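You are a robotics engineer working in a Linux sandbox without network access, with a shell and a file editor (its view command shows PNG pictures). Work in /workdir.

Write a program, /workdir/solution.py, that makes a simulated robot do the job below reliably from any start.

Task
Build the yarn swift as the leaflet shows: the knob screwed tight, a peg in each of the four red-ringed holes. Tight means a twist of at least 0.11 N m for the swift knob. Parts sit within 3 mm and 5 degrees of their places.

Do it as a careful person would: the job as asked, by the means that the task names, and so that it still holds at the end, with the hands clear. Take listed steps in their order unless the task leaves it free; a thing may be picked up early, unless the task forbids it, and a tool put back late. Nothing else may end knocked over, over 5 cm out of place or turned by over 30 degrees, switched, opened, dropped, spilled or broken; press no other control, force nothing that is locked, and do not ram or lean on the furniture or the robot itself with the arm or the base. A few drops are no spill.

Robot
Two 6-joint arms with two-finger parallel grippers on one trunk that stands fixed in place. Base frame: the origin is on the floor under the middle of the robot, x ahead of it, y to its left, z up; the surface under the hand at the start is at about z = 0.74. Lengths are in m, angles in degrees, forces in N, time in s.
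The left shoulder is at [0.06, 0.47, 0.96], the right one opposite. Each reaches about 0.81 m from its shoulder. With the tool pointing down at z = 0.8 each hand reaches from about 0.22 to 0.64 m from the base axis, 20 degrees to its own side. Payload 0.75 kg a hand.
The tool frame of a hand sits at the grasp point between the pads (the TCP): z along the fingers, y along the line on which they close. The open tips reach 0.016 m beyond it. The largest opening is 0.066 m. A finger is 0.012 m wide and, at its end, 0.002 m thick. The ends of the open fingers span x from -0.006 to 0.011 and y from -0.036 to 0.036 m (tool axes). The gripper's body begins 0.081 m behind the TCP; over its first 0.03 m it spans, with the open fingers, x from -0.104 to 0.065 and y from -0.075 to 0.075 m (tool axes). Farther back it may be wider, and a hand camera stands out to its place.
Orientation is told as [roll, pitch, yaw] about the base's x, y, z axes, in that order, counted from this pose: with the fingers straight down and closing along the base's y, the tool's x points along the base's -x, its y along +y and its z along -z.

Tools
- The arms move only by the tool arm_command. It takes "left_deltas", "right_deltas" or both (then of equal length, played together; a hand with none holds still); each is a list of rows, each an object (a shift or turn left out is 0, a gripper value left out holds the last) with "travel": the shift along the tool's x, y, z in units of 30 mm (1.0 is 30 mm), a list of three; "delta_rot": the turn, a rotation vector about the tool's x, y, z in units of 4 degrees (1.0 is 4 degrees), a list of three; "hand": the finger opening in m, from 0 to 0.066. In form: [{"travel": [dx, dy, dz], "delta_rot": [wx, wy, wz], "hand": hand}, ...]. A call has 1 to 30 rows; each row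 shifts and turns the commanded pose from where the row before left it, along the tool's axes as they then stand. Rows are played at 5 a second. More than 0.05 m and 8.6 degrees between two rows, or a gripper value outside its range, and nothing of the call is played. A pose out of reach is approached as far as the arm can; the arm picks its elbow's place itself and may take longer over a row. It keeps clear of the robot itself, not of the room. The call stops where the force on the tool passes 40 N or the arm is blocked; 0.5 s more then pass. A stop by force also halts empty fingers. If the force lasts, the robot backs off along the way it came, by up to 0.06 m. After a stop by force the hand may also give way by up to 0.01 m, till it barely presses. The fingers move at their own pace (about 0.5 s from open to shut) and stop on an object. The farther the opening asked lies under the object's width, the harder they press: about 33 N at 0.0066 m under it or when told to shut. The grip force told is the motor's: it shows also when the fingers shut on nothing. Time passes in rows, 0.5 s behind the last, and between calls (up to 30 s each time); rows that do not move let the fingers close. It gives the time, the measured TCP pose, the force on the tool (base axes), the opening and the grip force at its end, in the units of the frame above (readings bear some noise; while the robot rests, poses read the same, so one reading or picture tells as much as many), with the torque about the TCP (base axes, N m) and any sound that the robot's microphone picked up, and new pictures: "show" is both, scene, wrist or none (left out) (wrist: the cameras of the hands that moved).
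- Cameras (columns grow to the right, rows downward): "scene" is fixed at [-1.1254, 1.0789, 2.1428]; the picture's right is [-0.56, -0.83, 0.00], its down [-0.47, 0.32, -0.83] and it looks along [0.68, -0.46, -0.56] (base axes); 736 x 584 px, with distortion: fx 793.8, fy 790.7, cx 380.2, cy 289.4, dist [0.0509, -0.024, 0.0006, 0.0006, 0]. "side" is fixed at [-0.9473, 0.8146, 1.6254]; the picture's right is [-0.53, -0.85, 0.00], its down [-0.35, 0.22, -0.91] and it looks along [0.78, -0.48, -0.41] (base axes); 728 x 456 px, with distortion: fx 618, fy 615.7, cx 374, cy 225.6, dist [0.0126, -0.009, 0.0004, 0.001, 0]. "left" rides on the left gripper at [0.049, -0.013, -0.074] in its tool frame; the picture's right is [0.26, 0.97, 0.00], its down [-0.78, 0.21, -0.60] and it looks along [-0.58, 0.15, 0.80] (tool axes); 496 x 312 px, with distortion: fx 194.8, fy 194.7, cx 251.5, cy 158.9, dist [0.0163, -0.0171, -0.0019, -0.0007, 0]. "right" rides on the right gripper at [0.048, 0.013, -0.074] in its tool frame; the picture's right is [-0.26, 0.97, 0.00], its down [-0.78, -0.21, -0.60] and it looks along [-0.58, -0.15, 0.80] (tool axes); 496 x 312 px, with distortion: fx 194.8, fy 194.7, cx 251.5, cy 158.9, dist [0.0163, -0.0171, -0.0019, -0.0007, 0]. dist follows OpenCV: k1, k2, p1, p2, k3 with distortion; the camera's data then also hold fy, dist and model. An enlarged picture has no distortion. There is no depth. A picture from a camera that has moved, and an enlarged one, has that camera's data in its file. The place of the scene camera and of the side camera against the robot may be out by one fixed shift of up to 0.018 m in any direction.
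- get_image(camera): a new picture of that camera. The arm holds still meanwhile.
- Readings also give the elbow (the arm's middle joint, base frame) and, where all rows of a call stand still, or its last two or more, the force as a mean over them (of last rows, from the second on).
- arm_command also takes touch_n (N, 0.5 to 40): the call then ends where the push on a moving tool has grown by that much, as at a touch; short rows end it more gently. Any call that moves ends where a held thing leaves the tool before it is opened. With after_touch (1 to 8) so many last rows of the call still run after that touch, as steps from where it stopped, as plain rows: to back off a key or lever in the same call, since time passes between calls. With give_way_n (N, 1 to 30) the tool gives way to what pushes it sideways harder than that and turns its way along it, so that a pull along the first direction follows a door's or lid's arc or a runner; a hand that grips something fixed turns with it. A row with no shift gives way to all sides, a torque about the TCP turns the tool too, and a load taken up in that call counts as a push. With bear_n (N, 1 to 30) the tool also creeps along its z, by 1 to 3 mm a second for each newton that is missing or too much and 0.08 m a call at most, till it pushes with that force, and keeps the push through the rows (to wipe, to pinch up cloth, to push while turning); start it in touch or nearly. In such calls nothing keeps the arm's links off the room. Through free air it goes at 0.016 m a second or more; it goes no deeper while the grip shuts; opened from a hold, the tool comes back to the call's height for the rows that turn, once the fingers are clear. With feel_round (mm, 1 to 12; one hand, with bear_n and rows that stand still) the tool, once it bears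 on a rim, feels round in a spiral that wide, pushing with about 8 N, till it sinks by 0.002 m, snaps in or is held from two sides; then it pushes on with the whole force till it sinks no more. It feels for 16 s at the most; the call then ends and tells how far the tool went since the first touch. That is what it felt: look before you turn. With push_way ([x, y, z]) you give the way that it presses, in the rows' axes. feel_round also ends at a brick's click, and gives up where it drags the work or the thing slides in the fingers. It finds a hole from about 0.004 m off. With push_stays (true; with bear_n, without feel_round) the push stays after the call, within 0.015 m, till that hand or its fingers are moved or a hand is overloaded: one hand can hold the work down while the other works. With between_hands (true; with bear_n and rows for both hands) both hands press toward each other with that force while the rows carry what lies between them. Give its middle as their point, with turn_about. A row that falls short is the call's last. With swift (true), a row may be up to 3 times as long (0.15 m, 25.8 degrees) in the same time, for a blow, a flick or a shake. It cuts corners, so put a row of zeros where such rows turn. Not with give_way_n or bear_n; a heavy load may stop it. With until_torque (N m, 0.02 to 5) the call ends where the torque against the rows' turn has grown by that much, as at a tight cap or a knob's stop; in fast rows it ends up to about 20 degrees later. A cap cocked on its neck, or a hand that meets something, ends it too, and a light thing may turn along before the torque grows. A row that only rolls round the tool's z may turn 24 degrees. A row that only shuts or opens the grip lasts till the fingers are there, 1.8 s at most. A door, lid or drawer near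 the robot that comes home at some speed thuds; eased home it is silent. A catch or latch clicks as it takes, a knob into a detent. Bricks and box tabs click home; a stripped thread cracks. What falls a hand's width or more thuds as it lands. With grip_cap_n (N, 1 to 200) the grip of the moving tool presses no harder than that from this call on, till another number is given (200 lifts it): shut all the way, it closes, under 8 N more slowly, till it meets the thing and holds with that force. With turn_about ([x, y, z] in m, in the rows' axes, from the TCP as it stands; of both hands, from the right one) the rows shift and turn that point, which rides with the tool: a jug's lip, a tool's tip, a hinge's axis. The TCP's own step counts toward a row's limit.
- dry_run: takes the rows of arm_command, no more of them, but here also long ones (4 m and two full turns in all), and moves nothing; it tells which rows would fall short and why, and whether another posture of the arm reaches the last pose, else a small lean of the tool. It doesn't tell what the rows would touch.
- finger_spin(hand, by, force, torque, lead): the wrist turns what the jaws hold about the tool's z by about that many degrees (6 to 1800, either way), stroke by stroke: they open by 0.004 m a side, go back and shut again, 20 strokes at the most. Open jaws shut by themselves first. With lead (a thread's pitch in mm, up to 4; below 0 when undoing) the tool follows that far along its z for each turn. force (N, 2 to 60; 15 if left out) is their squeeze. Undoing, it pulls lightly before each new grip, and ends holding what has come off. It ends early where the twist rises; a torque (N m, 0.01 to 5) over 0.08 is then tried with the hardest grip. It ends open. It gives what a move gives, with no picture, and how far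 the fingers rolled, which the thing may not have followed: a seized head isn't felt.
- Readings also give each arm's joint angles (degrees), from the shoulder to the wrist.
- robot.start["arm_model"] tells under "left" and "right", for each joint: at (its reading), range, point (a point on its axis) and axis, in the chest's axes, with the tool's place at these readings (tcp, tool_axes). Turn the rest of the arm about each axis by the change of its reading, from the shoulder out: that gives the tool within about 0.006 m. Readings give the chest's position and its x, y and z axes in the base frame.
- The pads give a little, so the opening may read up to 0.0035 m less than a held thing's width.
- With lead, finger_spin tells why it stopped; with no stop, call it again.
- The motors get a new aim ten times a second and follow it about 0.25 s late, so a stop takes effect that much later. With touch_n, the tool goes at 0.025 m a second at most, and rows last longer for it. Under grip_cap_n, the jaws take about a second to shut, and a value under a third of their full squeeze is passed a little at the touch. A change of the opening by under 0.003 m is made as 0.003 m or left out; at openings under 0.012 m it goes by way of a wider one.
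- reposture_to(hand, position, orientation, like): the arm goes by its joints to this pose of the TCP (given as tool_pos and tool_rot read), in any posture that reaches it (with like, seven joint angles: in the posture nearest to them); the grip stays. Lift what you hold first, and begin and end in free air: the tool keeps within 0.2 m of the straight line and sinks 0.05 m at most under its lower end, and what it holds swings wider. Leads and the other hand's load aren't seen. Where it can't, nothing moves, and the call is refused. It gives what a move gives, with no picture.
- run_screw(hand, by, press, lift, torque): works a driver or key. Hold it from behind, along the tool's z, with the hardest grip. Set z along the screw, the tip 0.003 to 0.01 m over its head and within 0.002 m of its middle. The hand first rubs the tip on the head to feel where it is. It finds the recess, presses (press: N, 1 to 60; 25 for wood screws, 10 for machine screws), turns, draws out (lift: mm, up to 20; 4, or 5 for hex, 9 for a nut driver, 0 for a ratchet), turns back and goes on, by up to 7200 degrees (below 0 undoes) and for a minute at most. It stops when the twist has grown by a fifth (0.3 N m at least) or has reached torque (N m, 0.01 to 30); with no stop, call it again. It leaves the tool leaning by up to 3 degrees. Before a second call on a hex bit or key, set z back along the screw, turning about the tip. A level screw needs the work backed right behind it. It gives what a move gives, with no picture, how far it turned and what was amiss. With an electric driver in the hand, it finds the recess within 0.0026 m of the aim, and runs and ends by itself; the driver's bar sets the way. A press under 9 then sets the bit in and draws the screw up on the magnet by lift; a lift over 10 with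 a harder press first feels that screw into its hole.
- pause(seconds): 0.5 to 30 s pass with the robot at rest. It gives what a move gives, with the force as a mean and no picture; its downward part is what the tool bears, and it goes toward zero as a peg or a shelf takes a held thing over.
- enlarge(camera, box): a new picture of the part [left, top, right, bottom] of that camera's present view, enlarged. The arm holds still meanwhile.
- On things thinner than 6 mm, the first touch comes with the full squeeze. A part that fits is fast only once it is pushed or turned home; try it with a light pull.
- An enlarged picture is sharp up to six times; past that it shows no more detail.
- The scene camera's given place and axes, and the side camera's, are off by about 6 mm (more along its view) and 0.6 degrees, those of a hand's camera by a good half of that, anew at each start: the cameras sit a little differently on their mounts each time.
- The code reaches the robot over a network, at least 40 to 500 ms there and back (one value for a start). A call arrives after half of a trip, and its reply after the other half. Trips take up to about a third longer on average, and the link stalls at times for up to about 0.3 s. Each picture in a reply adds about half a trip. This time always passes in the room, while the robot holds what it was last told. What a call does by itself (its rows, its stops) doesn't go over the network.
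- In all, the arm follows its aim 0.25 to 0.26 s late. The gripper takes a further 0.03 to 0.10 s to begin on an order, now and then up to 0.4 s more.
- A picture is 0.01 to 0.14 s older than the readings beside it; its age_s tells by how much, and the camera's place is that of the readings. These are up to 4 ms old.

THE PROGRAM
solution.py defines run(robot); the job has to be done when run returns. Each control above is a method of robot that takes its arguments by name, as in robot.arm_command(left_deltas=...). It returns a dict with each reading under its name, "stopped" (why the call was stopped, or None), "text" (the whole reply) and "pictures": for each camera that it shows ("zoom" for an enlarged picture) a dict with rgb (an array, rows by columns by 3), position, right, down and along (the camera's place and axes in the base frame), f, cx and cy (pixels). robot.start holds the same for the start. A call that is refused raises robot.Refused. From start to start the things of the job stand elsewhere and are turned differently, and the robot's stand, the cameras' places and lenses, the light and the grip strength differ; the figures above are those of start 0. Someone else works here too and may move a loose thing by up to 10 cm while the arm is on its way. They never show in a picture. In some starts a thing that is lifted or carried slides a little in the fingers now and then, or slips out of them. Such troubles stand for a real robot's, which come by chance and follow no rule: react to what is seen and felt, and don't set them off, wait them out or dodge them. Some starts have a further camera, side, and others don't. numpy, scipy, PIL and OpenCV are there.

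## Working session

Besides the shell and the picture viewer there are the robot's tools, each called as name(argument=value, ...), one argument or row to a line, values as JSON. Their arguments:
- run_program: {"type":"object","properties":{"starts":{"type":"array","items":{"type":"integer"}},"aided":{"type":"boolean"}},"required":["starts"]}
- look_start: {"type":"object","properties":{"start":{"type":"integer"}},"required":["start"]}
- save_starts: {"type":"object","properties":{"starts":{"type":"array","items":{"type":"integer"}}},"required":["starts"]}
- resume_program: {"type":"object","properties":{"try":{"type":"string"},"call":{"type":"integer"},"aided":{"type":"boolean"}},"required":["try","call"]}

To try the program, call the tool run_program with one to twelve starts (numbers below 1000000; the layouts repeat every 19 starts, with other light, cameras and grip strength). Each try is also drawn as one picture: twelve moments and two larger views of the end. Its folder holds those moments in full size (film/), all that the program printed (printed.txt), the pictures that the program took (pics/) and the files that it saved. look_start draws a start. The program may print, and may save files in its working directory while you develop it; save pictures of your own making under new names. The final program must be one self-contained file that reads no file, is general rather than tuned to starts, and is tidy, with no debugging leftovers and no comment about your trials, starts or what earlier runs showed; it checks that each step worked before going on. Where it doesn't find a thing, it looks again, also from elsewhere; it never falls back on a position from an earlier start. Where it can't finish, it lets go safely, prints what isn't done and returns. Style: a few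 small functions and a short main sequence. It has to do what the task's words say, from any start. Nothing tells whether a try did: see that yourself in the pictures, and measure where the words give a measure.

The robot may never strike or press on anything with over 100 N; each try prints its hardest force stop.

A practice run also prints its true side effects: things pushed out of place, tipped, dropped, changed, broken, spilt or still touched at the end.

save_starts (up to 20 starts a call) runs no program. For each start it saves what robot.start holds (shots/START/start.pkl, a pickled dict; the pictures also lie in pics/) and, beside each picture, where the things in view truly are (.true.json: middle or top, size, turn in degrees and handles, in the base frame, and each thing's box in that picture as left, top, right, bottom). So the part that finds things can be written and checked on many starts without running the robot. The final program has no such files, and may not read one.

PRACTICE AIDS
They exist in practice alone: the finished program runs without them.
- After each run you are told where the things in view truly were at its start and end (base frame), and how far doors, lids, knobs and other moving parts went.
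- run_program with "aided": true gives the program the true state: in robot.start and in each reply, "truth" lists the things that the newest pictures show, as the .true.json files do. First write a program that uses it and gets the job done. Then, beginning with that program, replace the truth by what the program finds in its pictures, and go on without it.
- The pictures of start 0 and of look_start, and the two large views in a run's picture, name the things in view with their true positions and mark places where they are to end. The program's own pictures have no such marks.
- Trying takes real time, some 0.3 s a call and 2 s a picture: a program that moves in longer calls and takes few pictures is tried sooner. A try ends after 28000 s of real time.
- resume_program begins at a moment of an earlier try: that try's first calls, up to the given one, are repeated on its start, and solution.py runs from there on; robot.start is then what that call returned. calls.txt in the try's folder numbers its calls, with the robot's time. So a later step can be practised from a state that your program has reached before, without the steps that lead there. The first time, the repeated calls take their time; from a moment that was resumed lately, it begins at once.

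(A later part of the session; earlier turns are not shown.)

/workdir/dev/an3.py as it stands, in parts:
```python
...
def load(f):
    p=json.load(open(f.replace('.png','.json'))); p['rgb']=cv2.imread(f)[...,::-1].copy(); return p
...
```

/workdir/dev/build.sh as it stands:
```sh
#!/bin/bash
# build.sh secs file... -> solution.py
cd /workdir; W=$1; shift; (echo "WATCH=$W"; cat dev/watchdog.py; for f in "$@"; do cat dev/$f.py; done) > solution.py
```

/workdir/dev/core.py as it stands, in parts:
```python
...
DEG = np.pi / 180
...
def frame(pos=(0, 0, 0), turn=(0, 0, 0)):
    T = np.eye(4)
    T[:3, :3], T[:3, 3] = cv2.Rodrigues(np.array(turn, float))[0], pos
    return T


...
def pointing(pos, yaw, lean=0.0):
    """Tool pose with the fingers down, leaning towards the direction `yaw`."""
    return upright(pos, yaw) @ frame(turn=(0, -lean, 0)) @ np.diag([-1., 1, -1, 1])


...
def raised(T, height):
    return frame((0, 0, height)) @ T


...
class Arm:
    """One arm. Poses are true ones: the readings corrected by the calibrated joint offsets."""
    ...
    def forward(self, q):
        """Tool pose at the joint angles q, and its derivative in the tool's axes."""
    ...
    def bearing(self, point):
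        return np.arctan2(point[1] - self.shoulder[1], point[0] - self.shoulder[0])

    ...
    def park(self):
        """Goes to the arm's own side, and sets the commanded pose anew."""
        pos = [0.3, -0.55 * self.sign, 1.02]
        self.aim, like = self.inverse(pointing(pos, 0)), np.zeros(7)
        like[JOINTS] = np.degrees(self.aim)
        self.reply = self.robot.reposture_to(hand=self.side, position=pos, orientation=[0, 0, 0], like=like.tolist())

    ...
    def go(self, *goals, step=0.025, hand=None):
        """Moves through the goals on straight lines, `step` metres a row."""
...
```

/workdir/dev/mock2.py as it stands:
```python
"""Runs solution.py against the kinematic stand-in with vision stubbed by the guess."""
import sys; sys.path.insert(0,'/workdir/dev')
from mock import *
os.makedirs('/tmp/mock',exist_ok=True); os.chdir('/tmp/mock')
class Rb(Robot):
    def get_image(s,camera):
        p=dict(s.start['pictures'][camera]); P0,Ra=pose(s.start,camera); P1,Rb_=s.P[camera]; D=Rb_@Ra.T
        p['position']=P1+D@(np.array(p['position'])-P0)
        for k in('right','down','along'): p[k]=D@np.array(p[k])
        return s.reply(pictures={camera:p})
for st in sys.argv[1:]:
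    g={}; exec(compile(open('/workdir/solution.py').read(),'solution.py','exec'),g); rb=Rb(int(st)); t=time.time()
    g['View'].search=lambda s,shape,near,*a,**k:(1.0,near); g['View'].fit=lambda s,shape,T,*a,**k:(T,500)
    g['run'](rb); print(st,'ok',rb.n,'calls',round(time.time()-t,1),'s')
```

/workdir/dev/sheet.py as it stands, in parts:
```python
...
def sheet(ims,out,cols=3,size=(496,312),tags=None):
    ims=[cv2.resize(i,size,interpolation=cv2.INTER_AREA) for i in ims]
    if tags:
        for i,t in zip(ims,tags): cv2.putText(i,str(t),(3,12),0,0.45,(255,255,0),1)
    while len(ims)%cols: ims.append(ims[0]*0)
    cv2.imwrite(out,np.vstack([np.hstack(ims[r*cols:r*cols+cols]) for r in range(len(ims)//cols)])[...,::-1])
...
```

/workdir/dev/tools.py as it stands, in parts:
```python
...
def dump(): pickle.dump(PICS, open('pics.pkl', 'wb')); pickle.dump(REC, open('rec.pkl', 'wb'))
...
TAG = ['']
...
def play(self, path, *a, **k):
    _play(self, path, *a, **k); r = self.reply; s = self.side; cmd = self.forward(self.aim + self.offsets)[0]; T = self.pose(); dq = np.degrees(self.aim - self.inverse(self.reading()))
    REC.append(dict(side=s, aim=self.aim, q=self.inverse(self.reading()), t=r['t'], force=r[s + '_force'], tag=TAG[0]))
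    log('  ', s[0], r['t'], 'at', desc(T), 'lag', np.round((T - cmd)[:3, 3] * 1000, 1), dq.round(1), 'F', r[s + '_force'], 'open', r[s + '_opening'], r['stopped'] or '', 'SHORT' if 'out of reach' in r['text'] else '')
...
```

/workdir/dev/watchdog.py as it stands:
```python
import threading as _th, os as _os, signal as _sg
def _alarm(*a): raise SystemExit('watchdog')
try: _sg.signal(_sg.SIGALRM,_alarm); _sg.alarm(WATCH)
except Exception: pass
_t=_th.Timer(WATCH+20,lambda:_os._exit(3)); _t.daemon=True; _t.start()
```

run_program(
  starts=[5,9,14],
  aided=true,
)

```text
start 5: the program ran to its end; ended at 492 s after 323 calls; force stops 0; side effects: none; picture: runs/009_start5/film.png
truly, at the start (base frame, m): swift foot middle [0.555, 0.07, 0.775], turned 28.0 degrees; bearing collar middle [0.571, -0.178, 0.75], turned 149.0 degrees; pale swift arm middle [0.598, 0.345, 0.754], turned 0.0 degrees; dark swift arm middle [0.598, 0.411, 0.754], turned 0.0 degrees; yarn peg middle [0.421, -0.393, 0.803], turned -82.0 degrees; yarn peg middle [0.48, -0.385, 0.803], turned -82.0 degrees; yarn peg middle [0.54, -0.377, 0.803], turned -82.0 degrees; yarn peg middle [0.599, -0.369, 0.803], turned -82.0 degrees; swift knob middle [0.479, -0.176, 0.751], turned 71.0 degrees; peg tray middle [0.505, -0.346, 0.752], turned -82.0 degrees
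truly, at the end (base frame, m): swift foot middle [0.555, 0.07, 0.775], turned 28.0 degrees; bearing collar middle [0.571, -0.178, 0.75], turned 149.0 degrees; pale swift arm middle [0.598, 0.345, 0.754], turned 0.0 degrees; dark swift arm middle [0.598, 0.411, 0.754], turned 0.0 degrees; yarn peg middle [0.421, -0.393, 0.803], turned -82.0 degrees; yarn peg middle [0.48, -0.385, 0.803], turned -82.0 degrees; yarn peg middle [0.54, -0.377, 0.803], turned -82.0 degrees; yarn peg middle [0.599, -0.369, 0.803], turned -82.0 degrees; swift knob middle [0.479, -0.176, 0.751], turned 71.0 degrees; peg tray middle [0.505, -0.346, 0.752], turned -82.0 degrees; long tray middle [0.598, 0.378, 0.745], turned -90.0 degrees

start 9: the program ran to its end; ended at 544 s after 342 calls; force stops 0; side effects: none; picture: runs/009_start9/film.png
truly, at the start (base frame, m): swift foot middle [0.532, -0.033, 0.775], turned -83.0 degrees; bearing collar middle [0.476, -0.287, 0.75], turned 37.0 degrees; pale swift arm middle [0.582, 0.282, 0.754], turned 10.0 degrees; dark swift arm middle [0.57, 0.347, 0.754], turned 10.0 degrees; yarn peg middle [0.414, -0.436, 0.803], turned -88.0 degrees; yarn peg middle [0.474, -0.434, 0.803], turned -88.0 degrees; yarn peg middle [0.534, -0.432, 0.803], turned -88.0 degrees; yarn peg middle [0.594, -0.43, 0.803], turned -88.0 degrees; swift knob middle [0.572, -0.262, 0.751], turned 175.0 degrees; peg tray middle [0.503, -0.398, 0.752], turned -88.0 degrees; long tray middle [0.576, 0.315, 0.745], turned -80.0 degrees
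truly, at the end (base frame, m): swift foot middle [0.532, -0.033, 0.775], turned -83.0 degrees; bearing collar middle [0.476, -0.287, 0.75], turned 37.0 degrees; pale swift arm middle [0.582, 0.282, 0.754], turned 10.0 degrees; dark swift arm middle [0.57, 0.347, 0.754], turned 10.0 degrees; yarn peg middle [0.414, -0.436, 0.803], turned -88.0 degrees; yarn peg middle [0.474, -0.434, 0.803], turned -88.0 degrees; yarn peg middle [0.534, -0.432, 0.803], turned -88.0 degrees; yarn peg middle [0.594, -0.43, 0.803], turned -88.0 degrees; swift knob middle [0.572, -0.262, 0.751], turned 175.0 degrees; long tray middle [0.576, 0.315, 0.745], turned -80.0 degrees; peg tray middle [0.503, -0.398, 0.752], turned -88.0 degrees

start 14: the program ran to its end; ended at 607 s after 391 calls; force stops 0; side effects: none; picture: runs/009_start14/film.png
truly, at the start (base frame, m): swift foot middle [0.501, 0.08, 0.775], turned 167.0 degrees; bearing collar middle [0.451, -0.319, 0.756], turned 63.0 degrees; pale swift arm middle [0.57, 0.406, 0.754], turned -12.0 degrees; dark swift arm middle [0.583, 0.47, 0.754], turned -12.0 degrees; yarn peg middle [0.436, -0.396, 0.803], turned -86.0 degrees; yarn peg middle [0.496, -0.392, 0.803], turned -86.0 degrees; yarn peg middle [0.556, -0.388, 0.803], turned -86.0 degrees; yarn peg middle [0.615, -0.384, 0.803], turned -86.0 degrees; swift knob middle [0.515, -0.333, 0.757], turned -149.0 degrees; peg tray middle [0.523, -0.355, 0.752], turned -86.0 degrees
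truly, at the end (base frame, m): swift foot middle [0.501, 0.08, 0.775], turned 167.0 degrees; bearing collar middle [0.451, -0.319, 0.756], turned 63.0 degrees; pale swift arm middle [0.57, 0.406, 0.754], turned -12.0 degrees; dark swift arm middle [0.583, 0.47, 0.754], turned -12.0 degrees; yarn peg middle [0.436, -0.396, 0.803], turned -86.0 degrees; yarn peg middle [0.496, -0.392, 0.803], turned -86.0 degrees; yarn peg middle [0.556, -0.388, 0.803], turned -86.0 degrees; yarn peg middle [0.615, -0.384, 0.803], turned -86.0 degrees; swift knob middle [0.515, -0.333, 0.757], turned -149.0 degrees; peg tray middle [0.523, -0.355, 0.752], turned -86.0 degrees
```

```bash
cd /workdir; for r in runs/009_*; do echo $r; cat $r/out.txt; echo; done
```

```text
runs/009_start14
r n=13 miss r 0.95 t 0.00 z [ 5.1  2.4  1.1 -0.3 -1.8 -3.1 -5.9 -7.  -9.8] tilt [ 0.1  1.  -0. ]
r n=13 miss r 1.62 t -0.41 z [ 3.9  3.7  2.1  1.6  0.8 -1.  -2.2 -4.1 -9.1] tilt [ 0.2  1.1 -0.1]
r n=4 miss r -0.02 t -0.23 z [ 4.6  2.8  2.6 -0.3 -0.5 -4.2 -5.8 -6.  -9.9] tilt [-0.1  1.6  0. ]
r n=12 miss r 1.78 t -0.08 z [ 1.1  2.2  1.5  0.8 -1.2 -2.2 -3.9 -5.7 -8.8] tilt [-0.2  1.2  0.1]
r n=3 miss r 0.56 t 0.48 z [ 0.4  3.5 -0.6 -1.3 -2.3 -3.3 -5.4 -8.8 -9. ] tilt [-0.3  1.5  0.1]
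r n=3 miss r 1.47 t 0.27 z [ 4.8  3.5  2.7  1.4 -1.1 -3.6 -5.5 -7.2 -7.4] tilt [-0.3  1.6  0. ]
r n=13 miss r 2.12 t 0.05 z [ 7.6  7.3  7.   3.8  1.8  1.1 -1.8 -3.9 -7.5] tilt [-0.2  1.4  0. ]
r n=13 miss r 3.00 t -0.45 z [ 8.6  8.8  6.9  5.6  2.1  1.8  1.1 -3.3 -3.6] tilt [-0.1  1.4  0.1]
r n=13 miss r -0.64 t 0.60 z [ 8.1  7.4  6.7  3.7  2.8  1.5 -1.8 -3.1 -8. ] tilt [-0.4  1.6  0.3]
r n=4 miss r 0.79 t -0.94 z [ 8.9  8.8  5.7  5.5  1.4  1.2  0.3 -4.1 -4.9] tilt [ 0.   1.1 -0. ]
r n=1 miss r -0.43 t 0.02 z [10.6  7.7  6.9  2.7  2.2  1.2 -1.5 -2.5 -4.9] tilt [-0.6  0.8 -0.1]
r n=13 miss r -0.50 t -0.58 z [ 5.8  5.6  5.3  2.2  1.6  0.  -4.4 -4.6 -7.6] tilt [-0.2  1.1  0.2]
l n=13 miss r 0.26 t 0.10 z [ 2.1  2.9  1.6  0.7 -2.8 -3.4 -7.1 -7.2 -8.6] tilt [-0.7  0.6  0.1]
l n=5 miss r -1.23 t -0.13 z [ 6.4  6.   5.9  3.6  1.4 -1.6 -2.8 -4.6 -6.4] tilt [-0.8  1.1  0.1]
l n=10 miss r -2.27 t -0.01 z [ 2.7  1.   0.1  0.2 -0.6 -1.5 -5.2 -5.5 -7.4] tilt [-0.8  1.3  0. ]
l n=13 miss r -0.41 t -0.38 z [ 4.   3.8  3.4  2.  -3.4 -4.2 -7.3 -9.3 -9.9] tilt [-0.2  0.8  0. ]
l n=13 miss r 1.17 t -0.36 z [ 5.3  5.3  5.   3.   2.6  0.4 -3.6 -6.  -8.9] tilt [-0.1  0.5  0.1]
l n=13 miss r -2.49 t -0.68 z [ 2.3  1.3 -1.  -0.9 -1.5 -3.2 -4.8 -6.6 -9.1] tilt [-0.1  1.2 -0.2]
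runs/009_start5
r n=3 miss r -0.44 t -0.69 z [  2.9   4.3   4.1   2.4   1.9  -3.8  -6.3  -8.6 -10.1] tilt [ 0.4  1.4 -0.2]
r n=5 miss r -0.60 t -0.00 z [ -4.    1.4  -0.6  -1.6  -4.2  -6.4 -10.7 -10.8 -12.7] tilt [-0.   1.3  0.1]
r n=8 miss r -0.32 t -0.23 z [ 4.3  4.1  2.8 -0.6 -1.5 -4.2 -6.5 -6.9 -9.4] tilt [ 0.   1.5 -0. ]
r n=7 miss r 1.24 t 0.50 z [ 3.2  3.2  3.2  0.4 -0.7 -2.  -2.9 -7.  -8.4] tilt [-0.2  1.4  0.3]
r n=6 miss r 1.71 t 0.48 z [ 5.3  3.4  1.7  1.2 -1.4 -4.  -6.2 -8.5 -8.8] tilt [-0.5  1.8 -0.2]
r n=3 miss r 1.59 t -0.45 z [  5.8   5.7   4.9   1.8  -0.9  -1.4  -3.4  -6.1 -11.5] tilt [0.1 1.7 0.2]
r n=7 miss r -0.27 t 1.57 z [ 8.   6.2  5.2  3.2  2.2 -0.8 -0.9 -4.7 -5. ] tilt [-0.5  1.9  0. ]
r n=5 miss r 3.36 t 0.52 z [ 9.3  9.2  7.   5.1  3.6  1.9 -0.8 -3.  -6.1] tilt [-0.3  0.8  0.1]
r n=3 miss r -3.47 t -1.08 z [ 9.9  8.9  7.4  4.   3.4  0.7 -2.2 -4.7 -5.7] tilt [-0.   1.5  0.2]
r n=12 miss r 2.64 t -1.38 z [ 8.3  7.8  6.8  5.6  4.7 -0.3 -0.3 -1.9 -4.5] tilt [0.1 0.3 0.2]
r n=13 miss r -1.18 t -0.12 z [ 7.6  6.7  5.6  4.   3.7  0.  -0.9 -4.5 -4.7] tilt [-0.1  1.   0.1]
r n=7 miss r 0.28 t -1.06 z [ 8.2  5.5  5.4  2.6  1.5 -0.1 -3.4 -4.2 -8.7] tilt [ 0.3  1.  -0.1]
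l n=1 miss r -0.48 t -0.54 z [  5.1   4.9   1.2   1.3  -3.6  -3.7  -7.9  -8.1 -10.7] tilt [-0.1  1.1  0. ]
l n=1 miss r 0.67 t -0.48 z [ 5.8  4.8  3.5  1.2 -1.3 -1.7 -1.9 -3.7 -8.1] tilt [-0.2  0.7 -0.1]
l n=13 miss r -0.21 t -0.45 z [  4.8   3.9   3.7   1.2  -0.9  -4.4  -4.6  -4.9 -10.4] tilt [-0.4  1.1  0. ]
l n=2 miss r -1.18 t -1.41 z [ 4.9  4.4  3.3 -1.3 -3.5 -3.9 -4.8 -8.9 -9.1] tilt [0.2 1.  0.2]
l n=13 miss r -0.37 t 0.02 z [ 3.7  3.6  3.3  0.1 -0.3 -1.6 -5.8 -6.2 -6.6] tilt [0.3 0.8 0.2]
l n=1 miss r -2.22 t 0.67 z [  1.4   1.4   1.3  -1.6  -1.7  -2.6  -7.   -7.7 -11.1] tilt [-0.7  0.9  0.1]
runs/009_start9
r n=1 miss r -1.24 t -0.43 z [ 6.3  3.4  1.   0.3 -3.  -4.1 -5.7 -8.  -9.7] tilt [ 0.3  1.6 -0.4]
r n=1 miss r 0.12 t -1.49 z [ 3.6  1.7  0.7  0.4 -0.6 -3.3 -3.4 -7.8 -7.9] tilt [0.4 0.7 0.1]
r n=1 miss r -1.54 t -0.38 z [ 6.2  4.6  2.7 -1.4 -1.4 -3.6 -6.8 -6.9 -8.7] tilt [ 0.  2. -0.]
r n=13 miss r 1.37 t 0.97 z [ 5.   5.4  5.2 -0.  -0.5 -3.  -3.2 -4.4 -9. ] tilt [-0.6  1.1 -0.2]
r n=7 miss r -0.18 t 0.01 z [  0.6  -4.1  -3.9  -3.8  -3.6  -3.5  -6.4  -7.1 -12.8] tilt [-0.4  2.1  0.3]
r n=10 miss r -0.33 t -0.24 z [  4.4   3.6   3.5   0.2  -1.1  -4.7  -6.4  -7.6 -10.3] tilt [-0.1  1.9  0.2]
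r n=9 miss r -1.18 t 1.04 z [ 9.6  8.9  7.2  4.2  3.7 -0.3 -0.7 -4.5 -4.9] tilt [-0.4  1.5  0. ]
r n=3 miss r -1.65 t 0.32 z [ 9.7  9.7  8.3  5.8  4.7  3.  -0.2 -1.2 -4.1] tilt [-0.4  1.5  0.3]
r n=3 miss r -2.78 t 1.33 z [ 8.8  8.1  5.8  5.6  2.4  1.  -3.4 -5.5 -6.9] tilt [-0.6  1.7  0.3]
r n=13 miss r -1.32 t 0.23 z [ 8.2  8.3  6.4  5.5  3.6  2.4 -1.7 -2.5 -4.2] tilt [-0.2  1.3  0. ]
r n=12 miss r -2.38 t 0.22 z [ 6.8  6.7  6.3  3.1  2.3  0.3 -1.8 -3.7 -5.1] tilt [-0.2  0.9  0.2]
r n=13 miss r -2.35 t -0.89 z [ 7.8  7.5  4.8  4.  -0.2 -0.7 -1.8 -3.5 -7.5] tilt [0.  1.2 0. ]
l n=2 miss r -0.68 t 0.58 z [ 3.6  3.4  2.9 -0.7 -1.6 -5.2 -7.3 -7.7 -9.9] tilt [-0.4  0.7  0.2]
l n=6 miss r -0.67 t -0.19 z [  5.    4.6   3.2   0.5  -1.2  -6.   -6.4 -10.  -11.8] tilt [-0.6  1.   0.2]
l n=13 miss r -1.07 t 0.01 z [ 0.6  0.7  0.5  0.5  0.4 -1.4 -3.9 -4.3 -6.4] tilt [-0.5  0.8 -0.1]
l n=2 miss r -1.64 t -0.20 z [ 4.6  1.7  0.8 -1.  -1.5 -4.7 -7.4 -9.2 -9.8] tilt [-0.7  1.2  0.3]
l n=6 miss r -1.56 t -0.27 z [ 4.4  1.3  0.9  0.7 -1.  -3.6 -4.  -5.3 -6.6] tilt [ 0.1  1.  -0. ]
l n=13 miss r -1.91 t 2.07 z [  5.3   1.8   1.4   1.1  -1.3  -2.2  -7.   -7.1 -11.2] tilt [-0.8  1.1  0. ]
```

```bash
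cd /workdir; python3 - <<'E'
import pickle,numpy as np,cv2
np.set_printoptions(precision=2,suppress=True,linewidth=220)
R=pickle.load(open('runs/009_start9/rec.pkl','rb'))
A=np.degrees([r['aim'] for r in R]); Q=np.degrees([r['q'] for r in R])
# plot cmd & meas relative for a range
a,b=105,200
im=np.full((6*130,1400,3),255,np.uint8)
for j in range(6):
    ref=np.zeros(len(R)); cur=0
    for i in range(len(R)):
        if i==0 or np.abs(A[i]-A[i-1]).max()>1.2: cur=Q[i,j]
        ref[i]=cur
    for D,c in((A,(0,0,255)),(Q,(255,0,0))):
        pts=np.c_[(np.arange(a,b)-a)*14+10,j*130+65-np.clip((D[a:b,j]-ref[a:b])*(30 if j in(1,2) else 50),-64,64)].astype(np.int32)
        cv2.polylines(im,[pts],False,c,1,cv2.LINE_AA)
        for p in pts: cv2.circle(im,tuple(p.tolist()),2,c,-1)
    cv2.putText(im,f'J{j+1}',(0,j*130+15),0,0.5,(0,0,0)); cv2.line(im,(0,j*130),(1400,j*130),(0,0,0))
cv2.imwrite('pics/sheet.png',im)
E
```

```text
(no output)
```

View /workdir/pics/sheet.png

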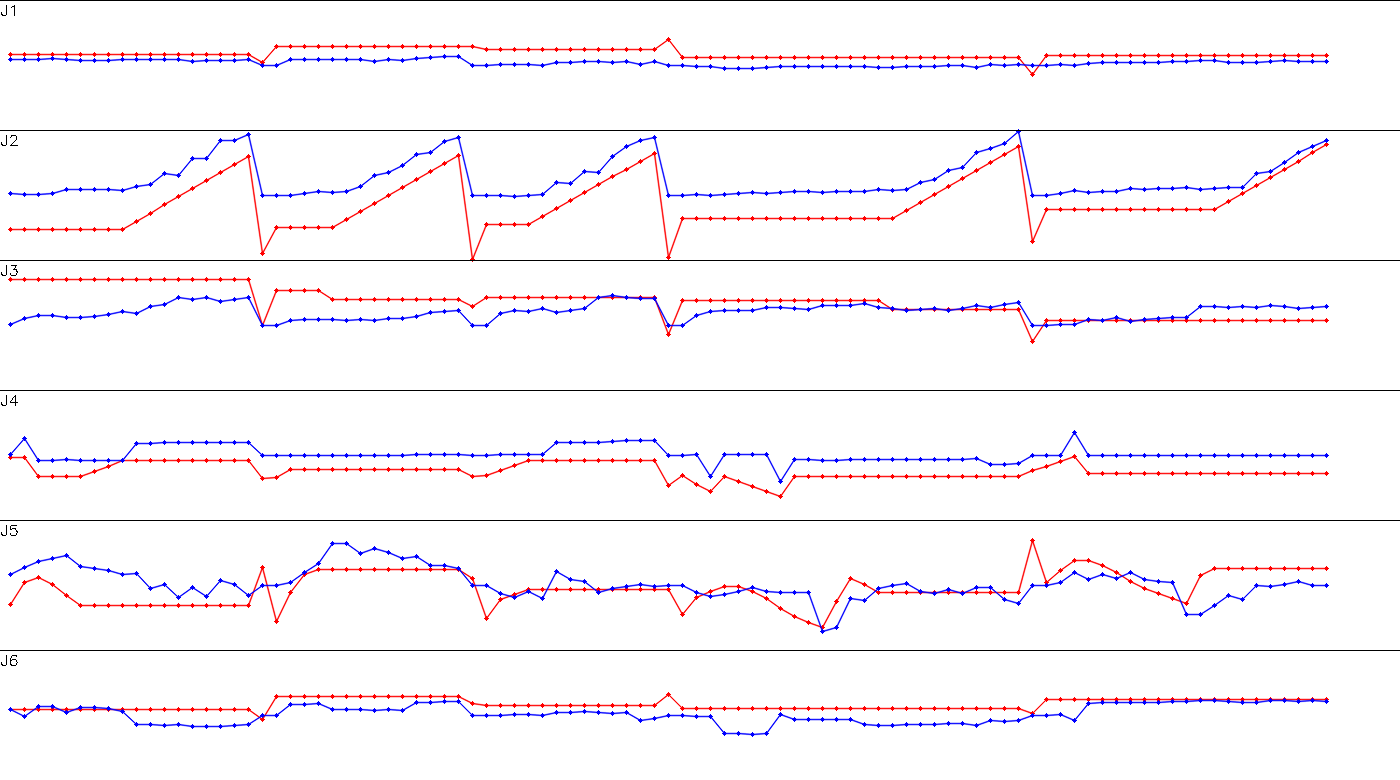

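```bash
cd /workdir; python3 - <<'E'
import pickle,numpy as np
np.set_printoptions(precision=2,suppress=True,linewidth=220)
R=pickle.load(open('runs/007_start8/rec.pkl','rb'))
J=[0,1,3,4,5,6]
d=np.array([np.degrees(qm)-np.array(r[h+'_joint angles'])[J] for h,q,qm,r in R]); print(len(R),d.mean(0),d.std(0))
for h,q,qm,r in R[66:86]: print(r['t'],np.degrees(q),np.degrees(qm),np.array(r[h+'_joint angles'])[J],r[h+'_tool_pos'],r[h+'_tool_rot'])
print(R[70][3]['text'])
E
```

```text
Traceback (most recent call last):
  File "<stdin>", line 3, in <module>
FileNotFoundError: [Errno 2] No such file or directory: 'runs/007_start8/rec.pkl'
```

```bash
cd /workdir; ls runs/007_start8 runs/007_start1 runs/009_start9; ls runs/*/rec.pkl | head -20; head -c 1500 runs/009_start9/calls.txt
```

```text
runs/007_start1:
calls.txt
film
film.png
log.txt
pics
printed.txt
solution.py

runs/007_start8:
calls.txt
film
film.png
log.txt
pics
printed.txt
solution.py

runs/009_start9:
calls.txt
film
film.png
log.txt
out.txt
pics
pics.pkl
printed.txt
rec.pkl
solution.py
runs/004_start8/rec.pkl
runs/005_start8/rec.pkl
runs/008_start0/rec.pkl
runs/008_start16/rec.pkl
runs/008_start2/rec.pkl
runs/008_start7/rec.pkl
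runs/009_start14/rec.pkl
runs/009_start5/rec.pkl
runs/009_start9/rec.pkl
1 1.9 s reposture_to
2 4.2 s reposture_to
3 10.0 s arm_command
4 12.9 s arm_command
5 14.3 s arm_command
6 15.8 s arm_command
7 17.4 s arm_command
8 18.9 s arm_command
9 20.4 s arm_command
10 22.0 s arm_command
11 23.5 s arm_command
12 25.1 s arm_command
13 26.6 s arm_command
14 28.2 s arm_command
15 29.9 s arm_command
16 32.9 s arm_command
17 34.2 s arm_command
18 35.6 s arm_command
19 37.1 s arm_command
20 38.7 s arm_command
21 40.2 s arm_command
22 41.8 s arm_command
23 43.3 s arm_command
24 44.9 s arm_command
25 46.4 s arm_command
26 48.0 s arm_command
27 49.5 s arm_command
28 51.0 s arm_command
29 54.0 s arm_command
30 55.4 s arm_command
31 56.9 s arm_command
32 58.5 s arm_command
33 60.0 s arm_command
34 61.5 s arm_command
35 63.1 s arm_command
36 64.7 s arm_command
37 66.2 s arm_command
38 67.8 s arm_command
39 69.3 s arm_command
40 71.0 s arm_command
41 74.2 s arm_command
42 75.5 s arm_command
43 76.9 s arm_command
44 78.2 s arm_command
45 79.6 s arm_command
46 80.9 s arm_command
47 82.3 s arm_command
48 83.6 s arm_command
49 85.0 s arm_command
50 86.3 s arm_command
51 87.6 s arm_command
52 89.0 s arm_command
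53 90.3 s arm_command
54 91.7 s arm_command
55 93.0 s arm_command
56 94.3 s arm_command
57 95.9 s arm_command
58 97.4 s arm_command
59 99.0 s arm_command
60 100.5 s arm_command
61 102.1 s arm_command
62 103.6 s arm_command
63 105.1 s arm_command
64 106.7 s arm_command
65 108.2 s arm_command
66 110.0 s arm_command
67 113.0 s arm_command
68 114.3 s arm_command
69 1
```

```bash
cd /workdir; sed -i "s/force=r\[s + '_force'\], tag=TAG\[0\])/force=r[s + '_force'], tag=TAG[0], jr=np.array(r[s + '_joint angles'])[JOINTS], T=T, cmd=cmd)/" dev/tools.py
cat > dev/x2.py <<'E'
def run(robot):
    L, R = Arm(robot, 'left'), Arm(robot, 'right')
    R.park(); L.park(); rng = np.random.default_rng(0); arm = R
    for pos, yaw in (((0.41, -0.01, 0.83), 50), ((0.304, -0.116, 0.884), 55)):
        goal = pointing(pos, yaw * DEG); b = arm.bearing(pos); out = np.array([np.cos(b), np.sin(b), 0]); side = np.array([-np.sin(b), np.cos(b), 0])
        def start(tag):
            TAG[0] = 'go'; arm.go(frame(np.r_[rng.uniform(-0.015, 0.005), rng.uniform(-0.04, 0.005), 0.07]) @ goal); TAG[0] = tag; arm.go(raised(goal, 0.03), step=0.006)
        start('hold')
        for k in range(8): arm.play([])
        start('j2')
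        for k in range(14): arm.play([arm.aim + np.eye(6)[1] * 0.1 * DEG * s for s in (1, 2)])
        for slope in (0, 0.3):
            for rep in range(2):
                start(f'line{slope}')
                for k in range(14): arm.go(frame(-0.0025 * (out * slope + [0, 0, 1])) @ arm.forward(arm.aim)[0])
        start('rad')
        for k in [1] * 8 + [-1] * 12: arm.go(frame(0.0007 * k * out - [0, 0, 0.001]) @ arm.forward(arm.aim)[0])
        start('tan')
        for k in [1] * 8 + [-1] * 12: arm.go(frame(0.0007 * k * side - [0, 0, 0.001]) @ arm.forward(arm.aim)[0])
    dump()
E
dev/build.sh 900 core tools x2; timeout 200 python3 dev/mock2.py 0
```

```text
0 ok 270 calls 2.6 s
```

run_program(
  starts=[9,14],
  aided=true,
)

```text
start 9: the program ran to its end; ended at 404 s after 270 calls; force stops 0; side effects: none; picture: runs/010_start9/film.png
truly, at the start (base frame, m): swift foot middle [0.532, -0.033, 0.775], turned -83.0 degrees; bearing collar middle [0.476, -0.287, 0.75], turned 37.0 degrees; pale swift arm middle [0.582, 0.282, 0.754], turned 10.0 degrees; dark swift arm middle [0.57, 0.347, 0.754], turned 10.0 degrees; yarn peg middle [0.414, -0.436, 0.803], turned -88.0 degrees; yarn peg middle [0.474, -0.434, 0.803], turned -88.0 degrees; yarn peg middle [0.534, -0.432, 0.803], turned -88.0 degrees; yarn peg middle [0.594, -0.43, 0.803], turned -88.0 degrees; swift knob middle [0.572, -0.262, 0.751], turned 175.0 degrees; peg tray middle [0.503, -0.398, 0.752], turned -88.0 degrees; long tray middle [0.576, 0.315, 0.745], turned -80.0 degrees
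truly, at the end (base frame, m): swift foot middle [0.532, -0.033, 0.775], turned -83.0 degrees; bearing collar middle [0.476, -0.287, 0.75], turned 37.0 degrees; pale swift arm middle [0.582, 0.282, 0.754], turned 10.0 degrees; dark swift arm middle [0.57, 0.347, 0.754], turned 10.0 degrees; yarn peg middle [0.414, -0.436, 0.803], turned -88.0 degrees; yarn peg middle [0.474, -0.434, 0.803], turned -88.0 degrees; yarn peg middle [0.534, -0.432, 0.803], turned -88.0 degrees; yarn peg middle [0.594, -0.43, 0.803], turned -88.0 degrees; swift knob middle [0.572, -0.262, 0.751], turned 175.0 degrees; pink napkin middle [0.455, 0.681, 0.76], its own corners [[0.452, 0.669, 0.74], [0.441, 0.627, 0.741], [0.515, 0.624, 0.741], [0.478, 0.756, 0.741]], 20% lying open; peg tray middle [0.503, -0.398, 0.752], turned -88.0 degrees; yellow napkin middle [0.645, 0.638, 0.754], its own corners [[0.705, 0.728, 0.752], [0.656, 0.674, 0.741], [0.574, 0.528, 0.742], [0.618, 0.703, 0.741]], 29% lying open

start 14: the program ran to its end; ended at 402 s after 270 calls; force stops 0; side effects: none; picture: runs/010_start14/film.png
truly, at the start (base frame, m): swift foot middle [0.501, 0.08, 0.775], turned 167.0 degrees; bearing collar middle [0.451, -0.319, 0.756], turned 63.0 degrees; pale swift arm middle [0.57, 0.406, 0.754], turned -12.0 degrees; dark swift arm middle [0.583, 0.47, 0.754], turned -12.0 degrees; yarn peg middle [0.436, -0.396, 0.803], turned -86.0 degrees; yarn peg middle [0.496, -0.392, 0.803], turned -86.0 degrees; yarn peg middle [0.556, -0.388, 0.803], turned -86.0 degrees; yarn peg middle [0.615, -0.384, 0.803], turned -86.0 degrees; swift knob middle [0.515, -0.333, 0.757], turned -149.0 degrees; peg tray middle [0.523, -0.355, 0.752], turned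 -86.0 degrees
truly, at the end (base frame, m): swift foot middle [0.501, 0.08, 0.775], turned 167.0 degrees; bearing collar middle [0.451, -0.319, 0.756], turned 63.0 degrees; pale swift arm middle [0.57, 0.406, 0.754], turned -12.0 degrees; dark swift arm middle [0.583, 0.47, 0.754], turned -12.0 degrees; yarn peg middle [0.436, -0.396, 0.803], turned -86.0 degrees; yarn peg middle [0.496, -0.392, 0.803], turned -86.0 degrees; yarn peg middle [0.556, -0.388, 0.803], turned -86.0 degrees; yarn peg middle [0.615, -0.384, 0.803], turned -86.0 degrees; swift knob middle [0.515, -0.333, 0.757], turned -149.0 degrees; peg tray middle [0.523, -0.355, 0.752], turned -86.0 degrees; pink napkin middle [0.455, 0.781, 0.76], its own corners [[0.452, 0.769, 0.74], [0.441, 0.727, 0.741], [0.515, 0.724, 0.741], [0.478, 0.856, 0.741]], 20% lying open; long tray middle [0.577, 0.438, 0.745], turned -102.0 degrees
```

```bash
cd /workdir; cat > /tmp/p.py <<'E'
import pickle,numpy as np,cv2,sys
np.set_printoptions(precision=2,suppress=True,linewidth=220)
R=pickle.load(open(sys.argv[1]+'/rec.pkl','rb')); R=R[:len(R)//2] if sys.argv[2]=='0' else R[len(R)//2:]
print('ik-read',np.std([np.degrees(r['q'])-r['jr'] for r in R],0),np.mean([np.degrees(r['q'])-r['jr'] for r in R],0))
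segs=[];
for r in R:
    if r['tag']=='go': segs.append([])
    else: segs[-1].append(r)
H=110; im=np.full((7*H,1450,3),255,np.uint8); x0=25
for s in segs:
    p=s[0]['cmd'][:3,3]; b=np.arctan2(p[1]+.47,p[0]-.06); M=np.array([[np.cos(b),np.sin(b),0],[-np.sin(b),np.cos(b),0],[0,0,1]])
    E=np.array([M@(r['T']-r['cmd'])[:3,3]*1000 for r in s]); D=np.array([r['jr']-np.degrees(r['aim']) for r in s])
    rows=[('J1',D[:,0]*60),('J2',D[:,1]*30),('J3',D[:,2]*30),('J5',D[:,4]*50),('r',E[:,0]*8),('t',E[:,1]*12),('z',E[:,2]*4)]
    for j,(n,y) in enumerate(rows):
        pts=np.c_[x0+np.arange(len(y))*11,j*H+H/2-np.clip(y,-H/2,H/2)].astype(np.int32); cv2.polylines(im,[pts],False,(255,0,0),1,cv2.LINE_AA)
        for q in pts: cv2.circle(im,tuple(q.tolist()),2,(255,0,0),-1)
        cv2.putText(im,n,(0,j*H+15),0,0.5,(0,0,0)); cv2.line(im,(0,j*H),(1450,j*H),(0,0,0)); cv2.line(im,(0,j*H+H//2),(1450,j*H+H//2),(200,200,200))
    cv2.putText(im,s[0]['tag'],(x0,12),0,0.45,(0,0,200)); x0+=len(s)*11+4
cv2.imwrite('pics/sheet.png',im)
E
python3 /tmp/p.py runs/010_start9 0
```

```text
ik-read [0.03 0.06 0.11 0.03 0.08 0.04] [ 0.    0.04 -0.07 -0.01  0.01  0.02]
```

View /workdir/pics/sheet.png

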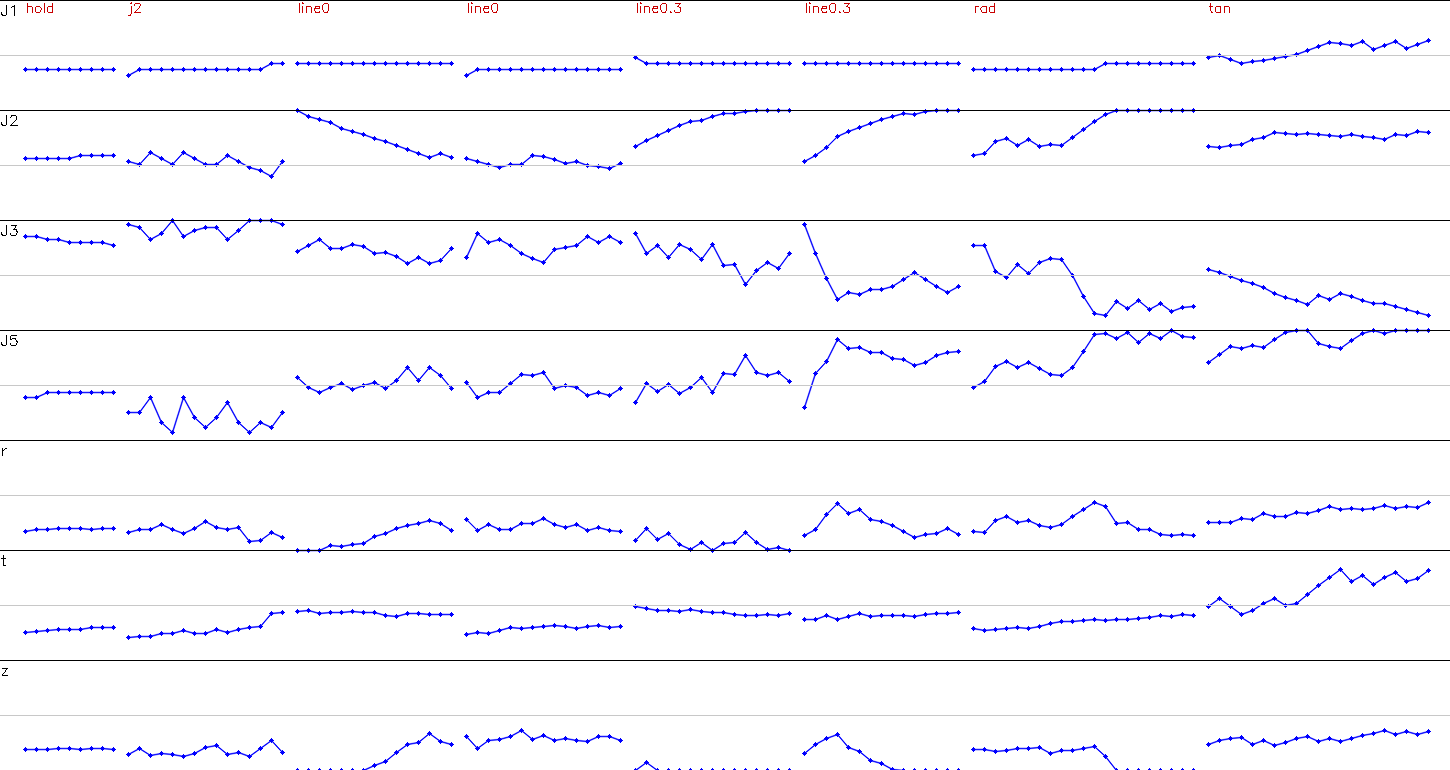

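```bash
cd /workdir
cat > /tmp/p2.py <<'E'
import pickle,numpy as np,sys
np.set_printoptions(precision=2,suppress=True,linewidth=220)
for run in('010_start9','010_start14'):
  R=pickle.load(open('runs/'+run+'/rec.pkl','rb')); segs=[]
  for r in R:
    if r['tag']=='go': segs.append([])
    else: segs[-1].append(r)
  for half,tip in((segs[:8],0.02),(segs[8:],0.09)):
    for s in half[2:]:
        p=s[0]['cmd'][:3,3]; b=np.arctan2(p[1]+.47,p[0]-.06); M=np.array([[np.cos(b),np.sin(b),0],[-np.sin(b),np.cos(b),0],[0,0,1]])
        E=np.array([M@((r['T']-r['cmd'])@[0,0,tip,1])[:3]*1000 for r in s]); D=np.diff(E,axis=0)
        k=np.polyfit(D[:,2],D[:,0],1)[0]
        print(run[-2:],tip,s[0]['tag'],'sd',D.std(0),'k %.2f res %.2f'%(k,(D[:,0]-k*D[:,2]).std()),'c',np.round(E[:,0]-(0.3 if tip<.05 else 0.55)*E[:,2],1)[:20])
E
python3 /tmp/p2.py
```

```text
t9 0.02 line0 sd [0.51 0.12 1.22] k 0.33 res 0.32 c [-1.3 -1.4 -1.8 -1.4 -2.  -1.9 -2.2 -1.9 -1.8 -1.8 -2.1 -1.9 -2.1 -1.9 -2.6]
t9 0.02 line0 sd [0.66 0.14 1.42] k 0.36 res 0.42 c [-1.7 -2.3 -2.2 -2.8 -3.1 -2.7 -2.1 -1.7 -2.1 -2.6 -2.1 -2.8 -2.7 -3.2 -3. ]
t9 0.02 line0.3 sd [1.14 0.1  2.07] k 0.53 res 0.33 c [-2.1 -1.2 -1.6 -1.  -1.5 -2.  -1.3 -1.7 -1.4 -1.1 -0.5 -0.9 -1.6 -1.5 -2.3]
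t9 0.02 line0.3 sd [0.94 0.16 1.5 ] k 0.55 res 0.45 c [-2.6 -2.5 -1.   0.  -0.3  0.4 -0.2 -0.2 -0.3 -0.6 -0.8 -0.6 -0.6 -0.1 -0.7]
t9 0.02 rad sd [0.8  0.1  1.35] k 0.41 res 0.58 c [-2.4 -2.5 -1.  -0.5 -1.4 -1.1 -1.9 -1.7 -1.4 -0.5  0.3  1.1  1.2  0.2  0.5  0.6  0.6  0.7  0.7  1.1]
t9 0.02 tan sd [0.38 0.59 0.8 ] k 0.26 res 0.32 c [-1.7 -2.  -2.1 -1.6 -1.3 -0.8 -0.9 -1.1 -0.9 -1.1 -0.4  0.  -0.3 -0.4 -0.6 -0.7 -0.5 -0.6 -0.6 -0.6]
t9 0.09 line0 sd [0.92 0.17 0.73] k 0.52 res 0.84 c [-5.7 -5.  -3.9 -2.7 -1.3 -0.6 -1.4 -0.8 -0.3 -0.8 -1.1 -2.4 -3.1 -2.8 -1.5]
t9 0.09 line0 sd [0.42 0.21 0.66] k 0.46 res 0.29 c [-0.7 -0.4 -0.6 -0.8 -1.4 -2.  -1.6 -1.9 -2.  -2.2 -1.9 -2.  -1.9 -2.3 -2.4]
t9 0.09 line0.3 sd [1.17 0.31 0.88] k 1.25 res 0.42 c [-5.5 -2.8 -2.7 -2.2 -2.  -1.6 -1.8 -1.3 -1.5 -1.2 -1.4 -1.  -1.4 -1.4 -1.7]
t9 0.09 line0.3 sd [0.6  0.12 0.54] k 0.71 res 0.47 c [-0.7 -1.1 -1.1 -1.2 -0.9 -1.5 -1.9 -1.5 -1.9 -2.7 -2.  -1.3 -1.6 -1.5 -2.1]
t9 0.09 rad sd [0.94 0.25 0.63] k 0.91 res 0.74 c [-0.7 -1.4 -1.8 -2.5 -2.7 -3.3 -3.8 -3.9 -4.9 -3.6 -1.2 -0.8 -1.4 -0.9 -1.  -0.9 -1.2 -1.5 -1.  -1.5]
t9 0.09 tan sd [0.54 0.43 0.5 ] k 0.40 res 0.50 c [-5.6 -5.  -4.1 -3.  -3.5 -2.8 -2.3 -1.5 -2.  -1.8 -1.9 -1.6 -1.4 -1.6 -1.8 -2.3 -1.9 -2.  -1.9 -2.1]
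14 0.02 line0 sd [0.55 0.16 1.14] k 0.44 res 0.22 c [-1.6 -1.7 -1.7 -2.  -2.  -2.3 -2.5 -2.1 -1.9 -1.8 -2.  -1.9 -2.  -2.6 -3.1]
14 0.02 line0 sd [0.72 0.14 1.35] k 0.38 res 0.50 c [-2.7 -2.7 -2.5 -1.9 -2.3 -2.7 -2.8 -1.3 -1.9 -2.  -2.6 -3.  -3.  -2.6 -2.6]
14 0.02 line0.3 sd [0.81 0.11 1.31] k 0.58 res 0.27 c [-2.9 -2.  -2.2 -2.3 -1.6 -1.5 -1.  -0.8 -1.6 -1.9 -1.3 -1.8 -1.3 -0.8 -0.9]
14 0.02 line0.3 sd [0.93 0.22 1.6 ] k 0.54 res 0.33 c [-1.3 -0.6 -0.6 -0.7 -0.8 -0.3 -0.3 -0.  -0.5  0.2  0.2  0.3 -0.7  0.2  0.8]
14 0.02 rad sd [0.8  0.09 1.48] k 0.36 res 0.60 c [-3.  -3.9 -3.3 -2.  -1.5 -2.4 -2.9 -1.9 -2.  -1.6 -0.7 -0.9  0.1  0.4  0.3  0.1 -0.  -0.4 -0.  -0.5]
14 0.02 tan sd [0.55 0.54 0.96] k 0.48 res 0.30 c [-0.6 -0.8 -0.8 -0.7 -0.1 -0.5 -0.6 -0.6 -0.5  0.4  0.   0.4 -0.2 -0.3 -0.6 -1.  -1.1 -1.1 -1.4 -1.4]
14 0.09 line0 sd [0.93 0.37 0.83] k 0.68 res 0.74 c [-4.6 -3.5 -2.2 -1.6 -2.4 -2.1 -1.9 -2.6 -3.  -3.1 -1.9 -2.6 -2.8 -2.  -2.8]
14 0.09 line0 sd [0.48 0.2  0.38] k 0.58 res 0.43 c [-1.2 -1.5 -1.  -1.6 -1.5 -1.3 -1.4 -2.  -2.8 -2.3 -2.  -1.6 -1.8 -2.  -1.3]
14 0.09 line0.3 sd [0.92 0.16 0.63] k 1.03 res 0.66 c [-5.6 -3.3 -2.2 -1.7 -2.2 -1.5 -1.9 -1.8 -1.8 -2.1 -1.6 -1.7 -1.6 -2.  -1.4]
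14 0.09 line0.3 sd [0.51 0.15 0.62] k 0.34 res 0.47 c [-2.3 -2.4 -2.3 -1.7 -2.5 -2.4 -2.3 -2.3 -2.  -2.5 -2.4 -3.  -2.8 -2.3 -1.3]
14 0.09 rad sd [0.72 0.11 0.91] k 0.51 res 0.55 c [-1.8 -2.9 -3.  -2.2 -2.7 -2.7 -2.3 -3.4 -3.4 -2.5 -1.9 -1.5 -1.4 -1.  -1.5 -1.9 -1.2 -1.2 -1.1 -1.1]
14 0.09 tan sd [0.55 0.47 0.55] k 0.46 res 0.49 c [-6.3 -5.  -4.5 -4.4 -4.  -3.4 -3.2 -2.6 -2.6 -2.7 -2.1 -2.6 -2.6 -2.6 -2.2 -1.5 -1.9 -1.2 -1.8 -1.9]
```

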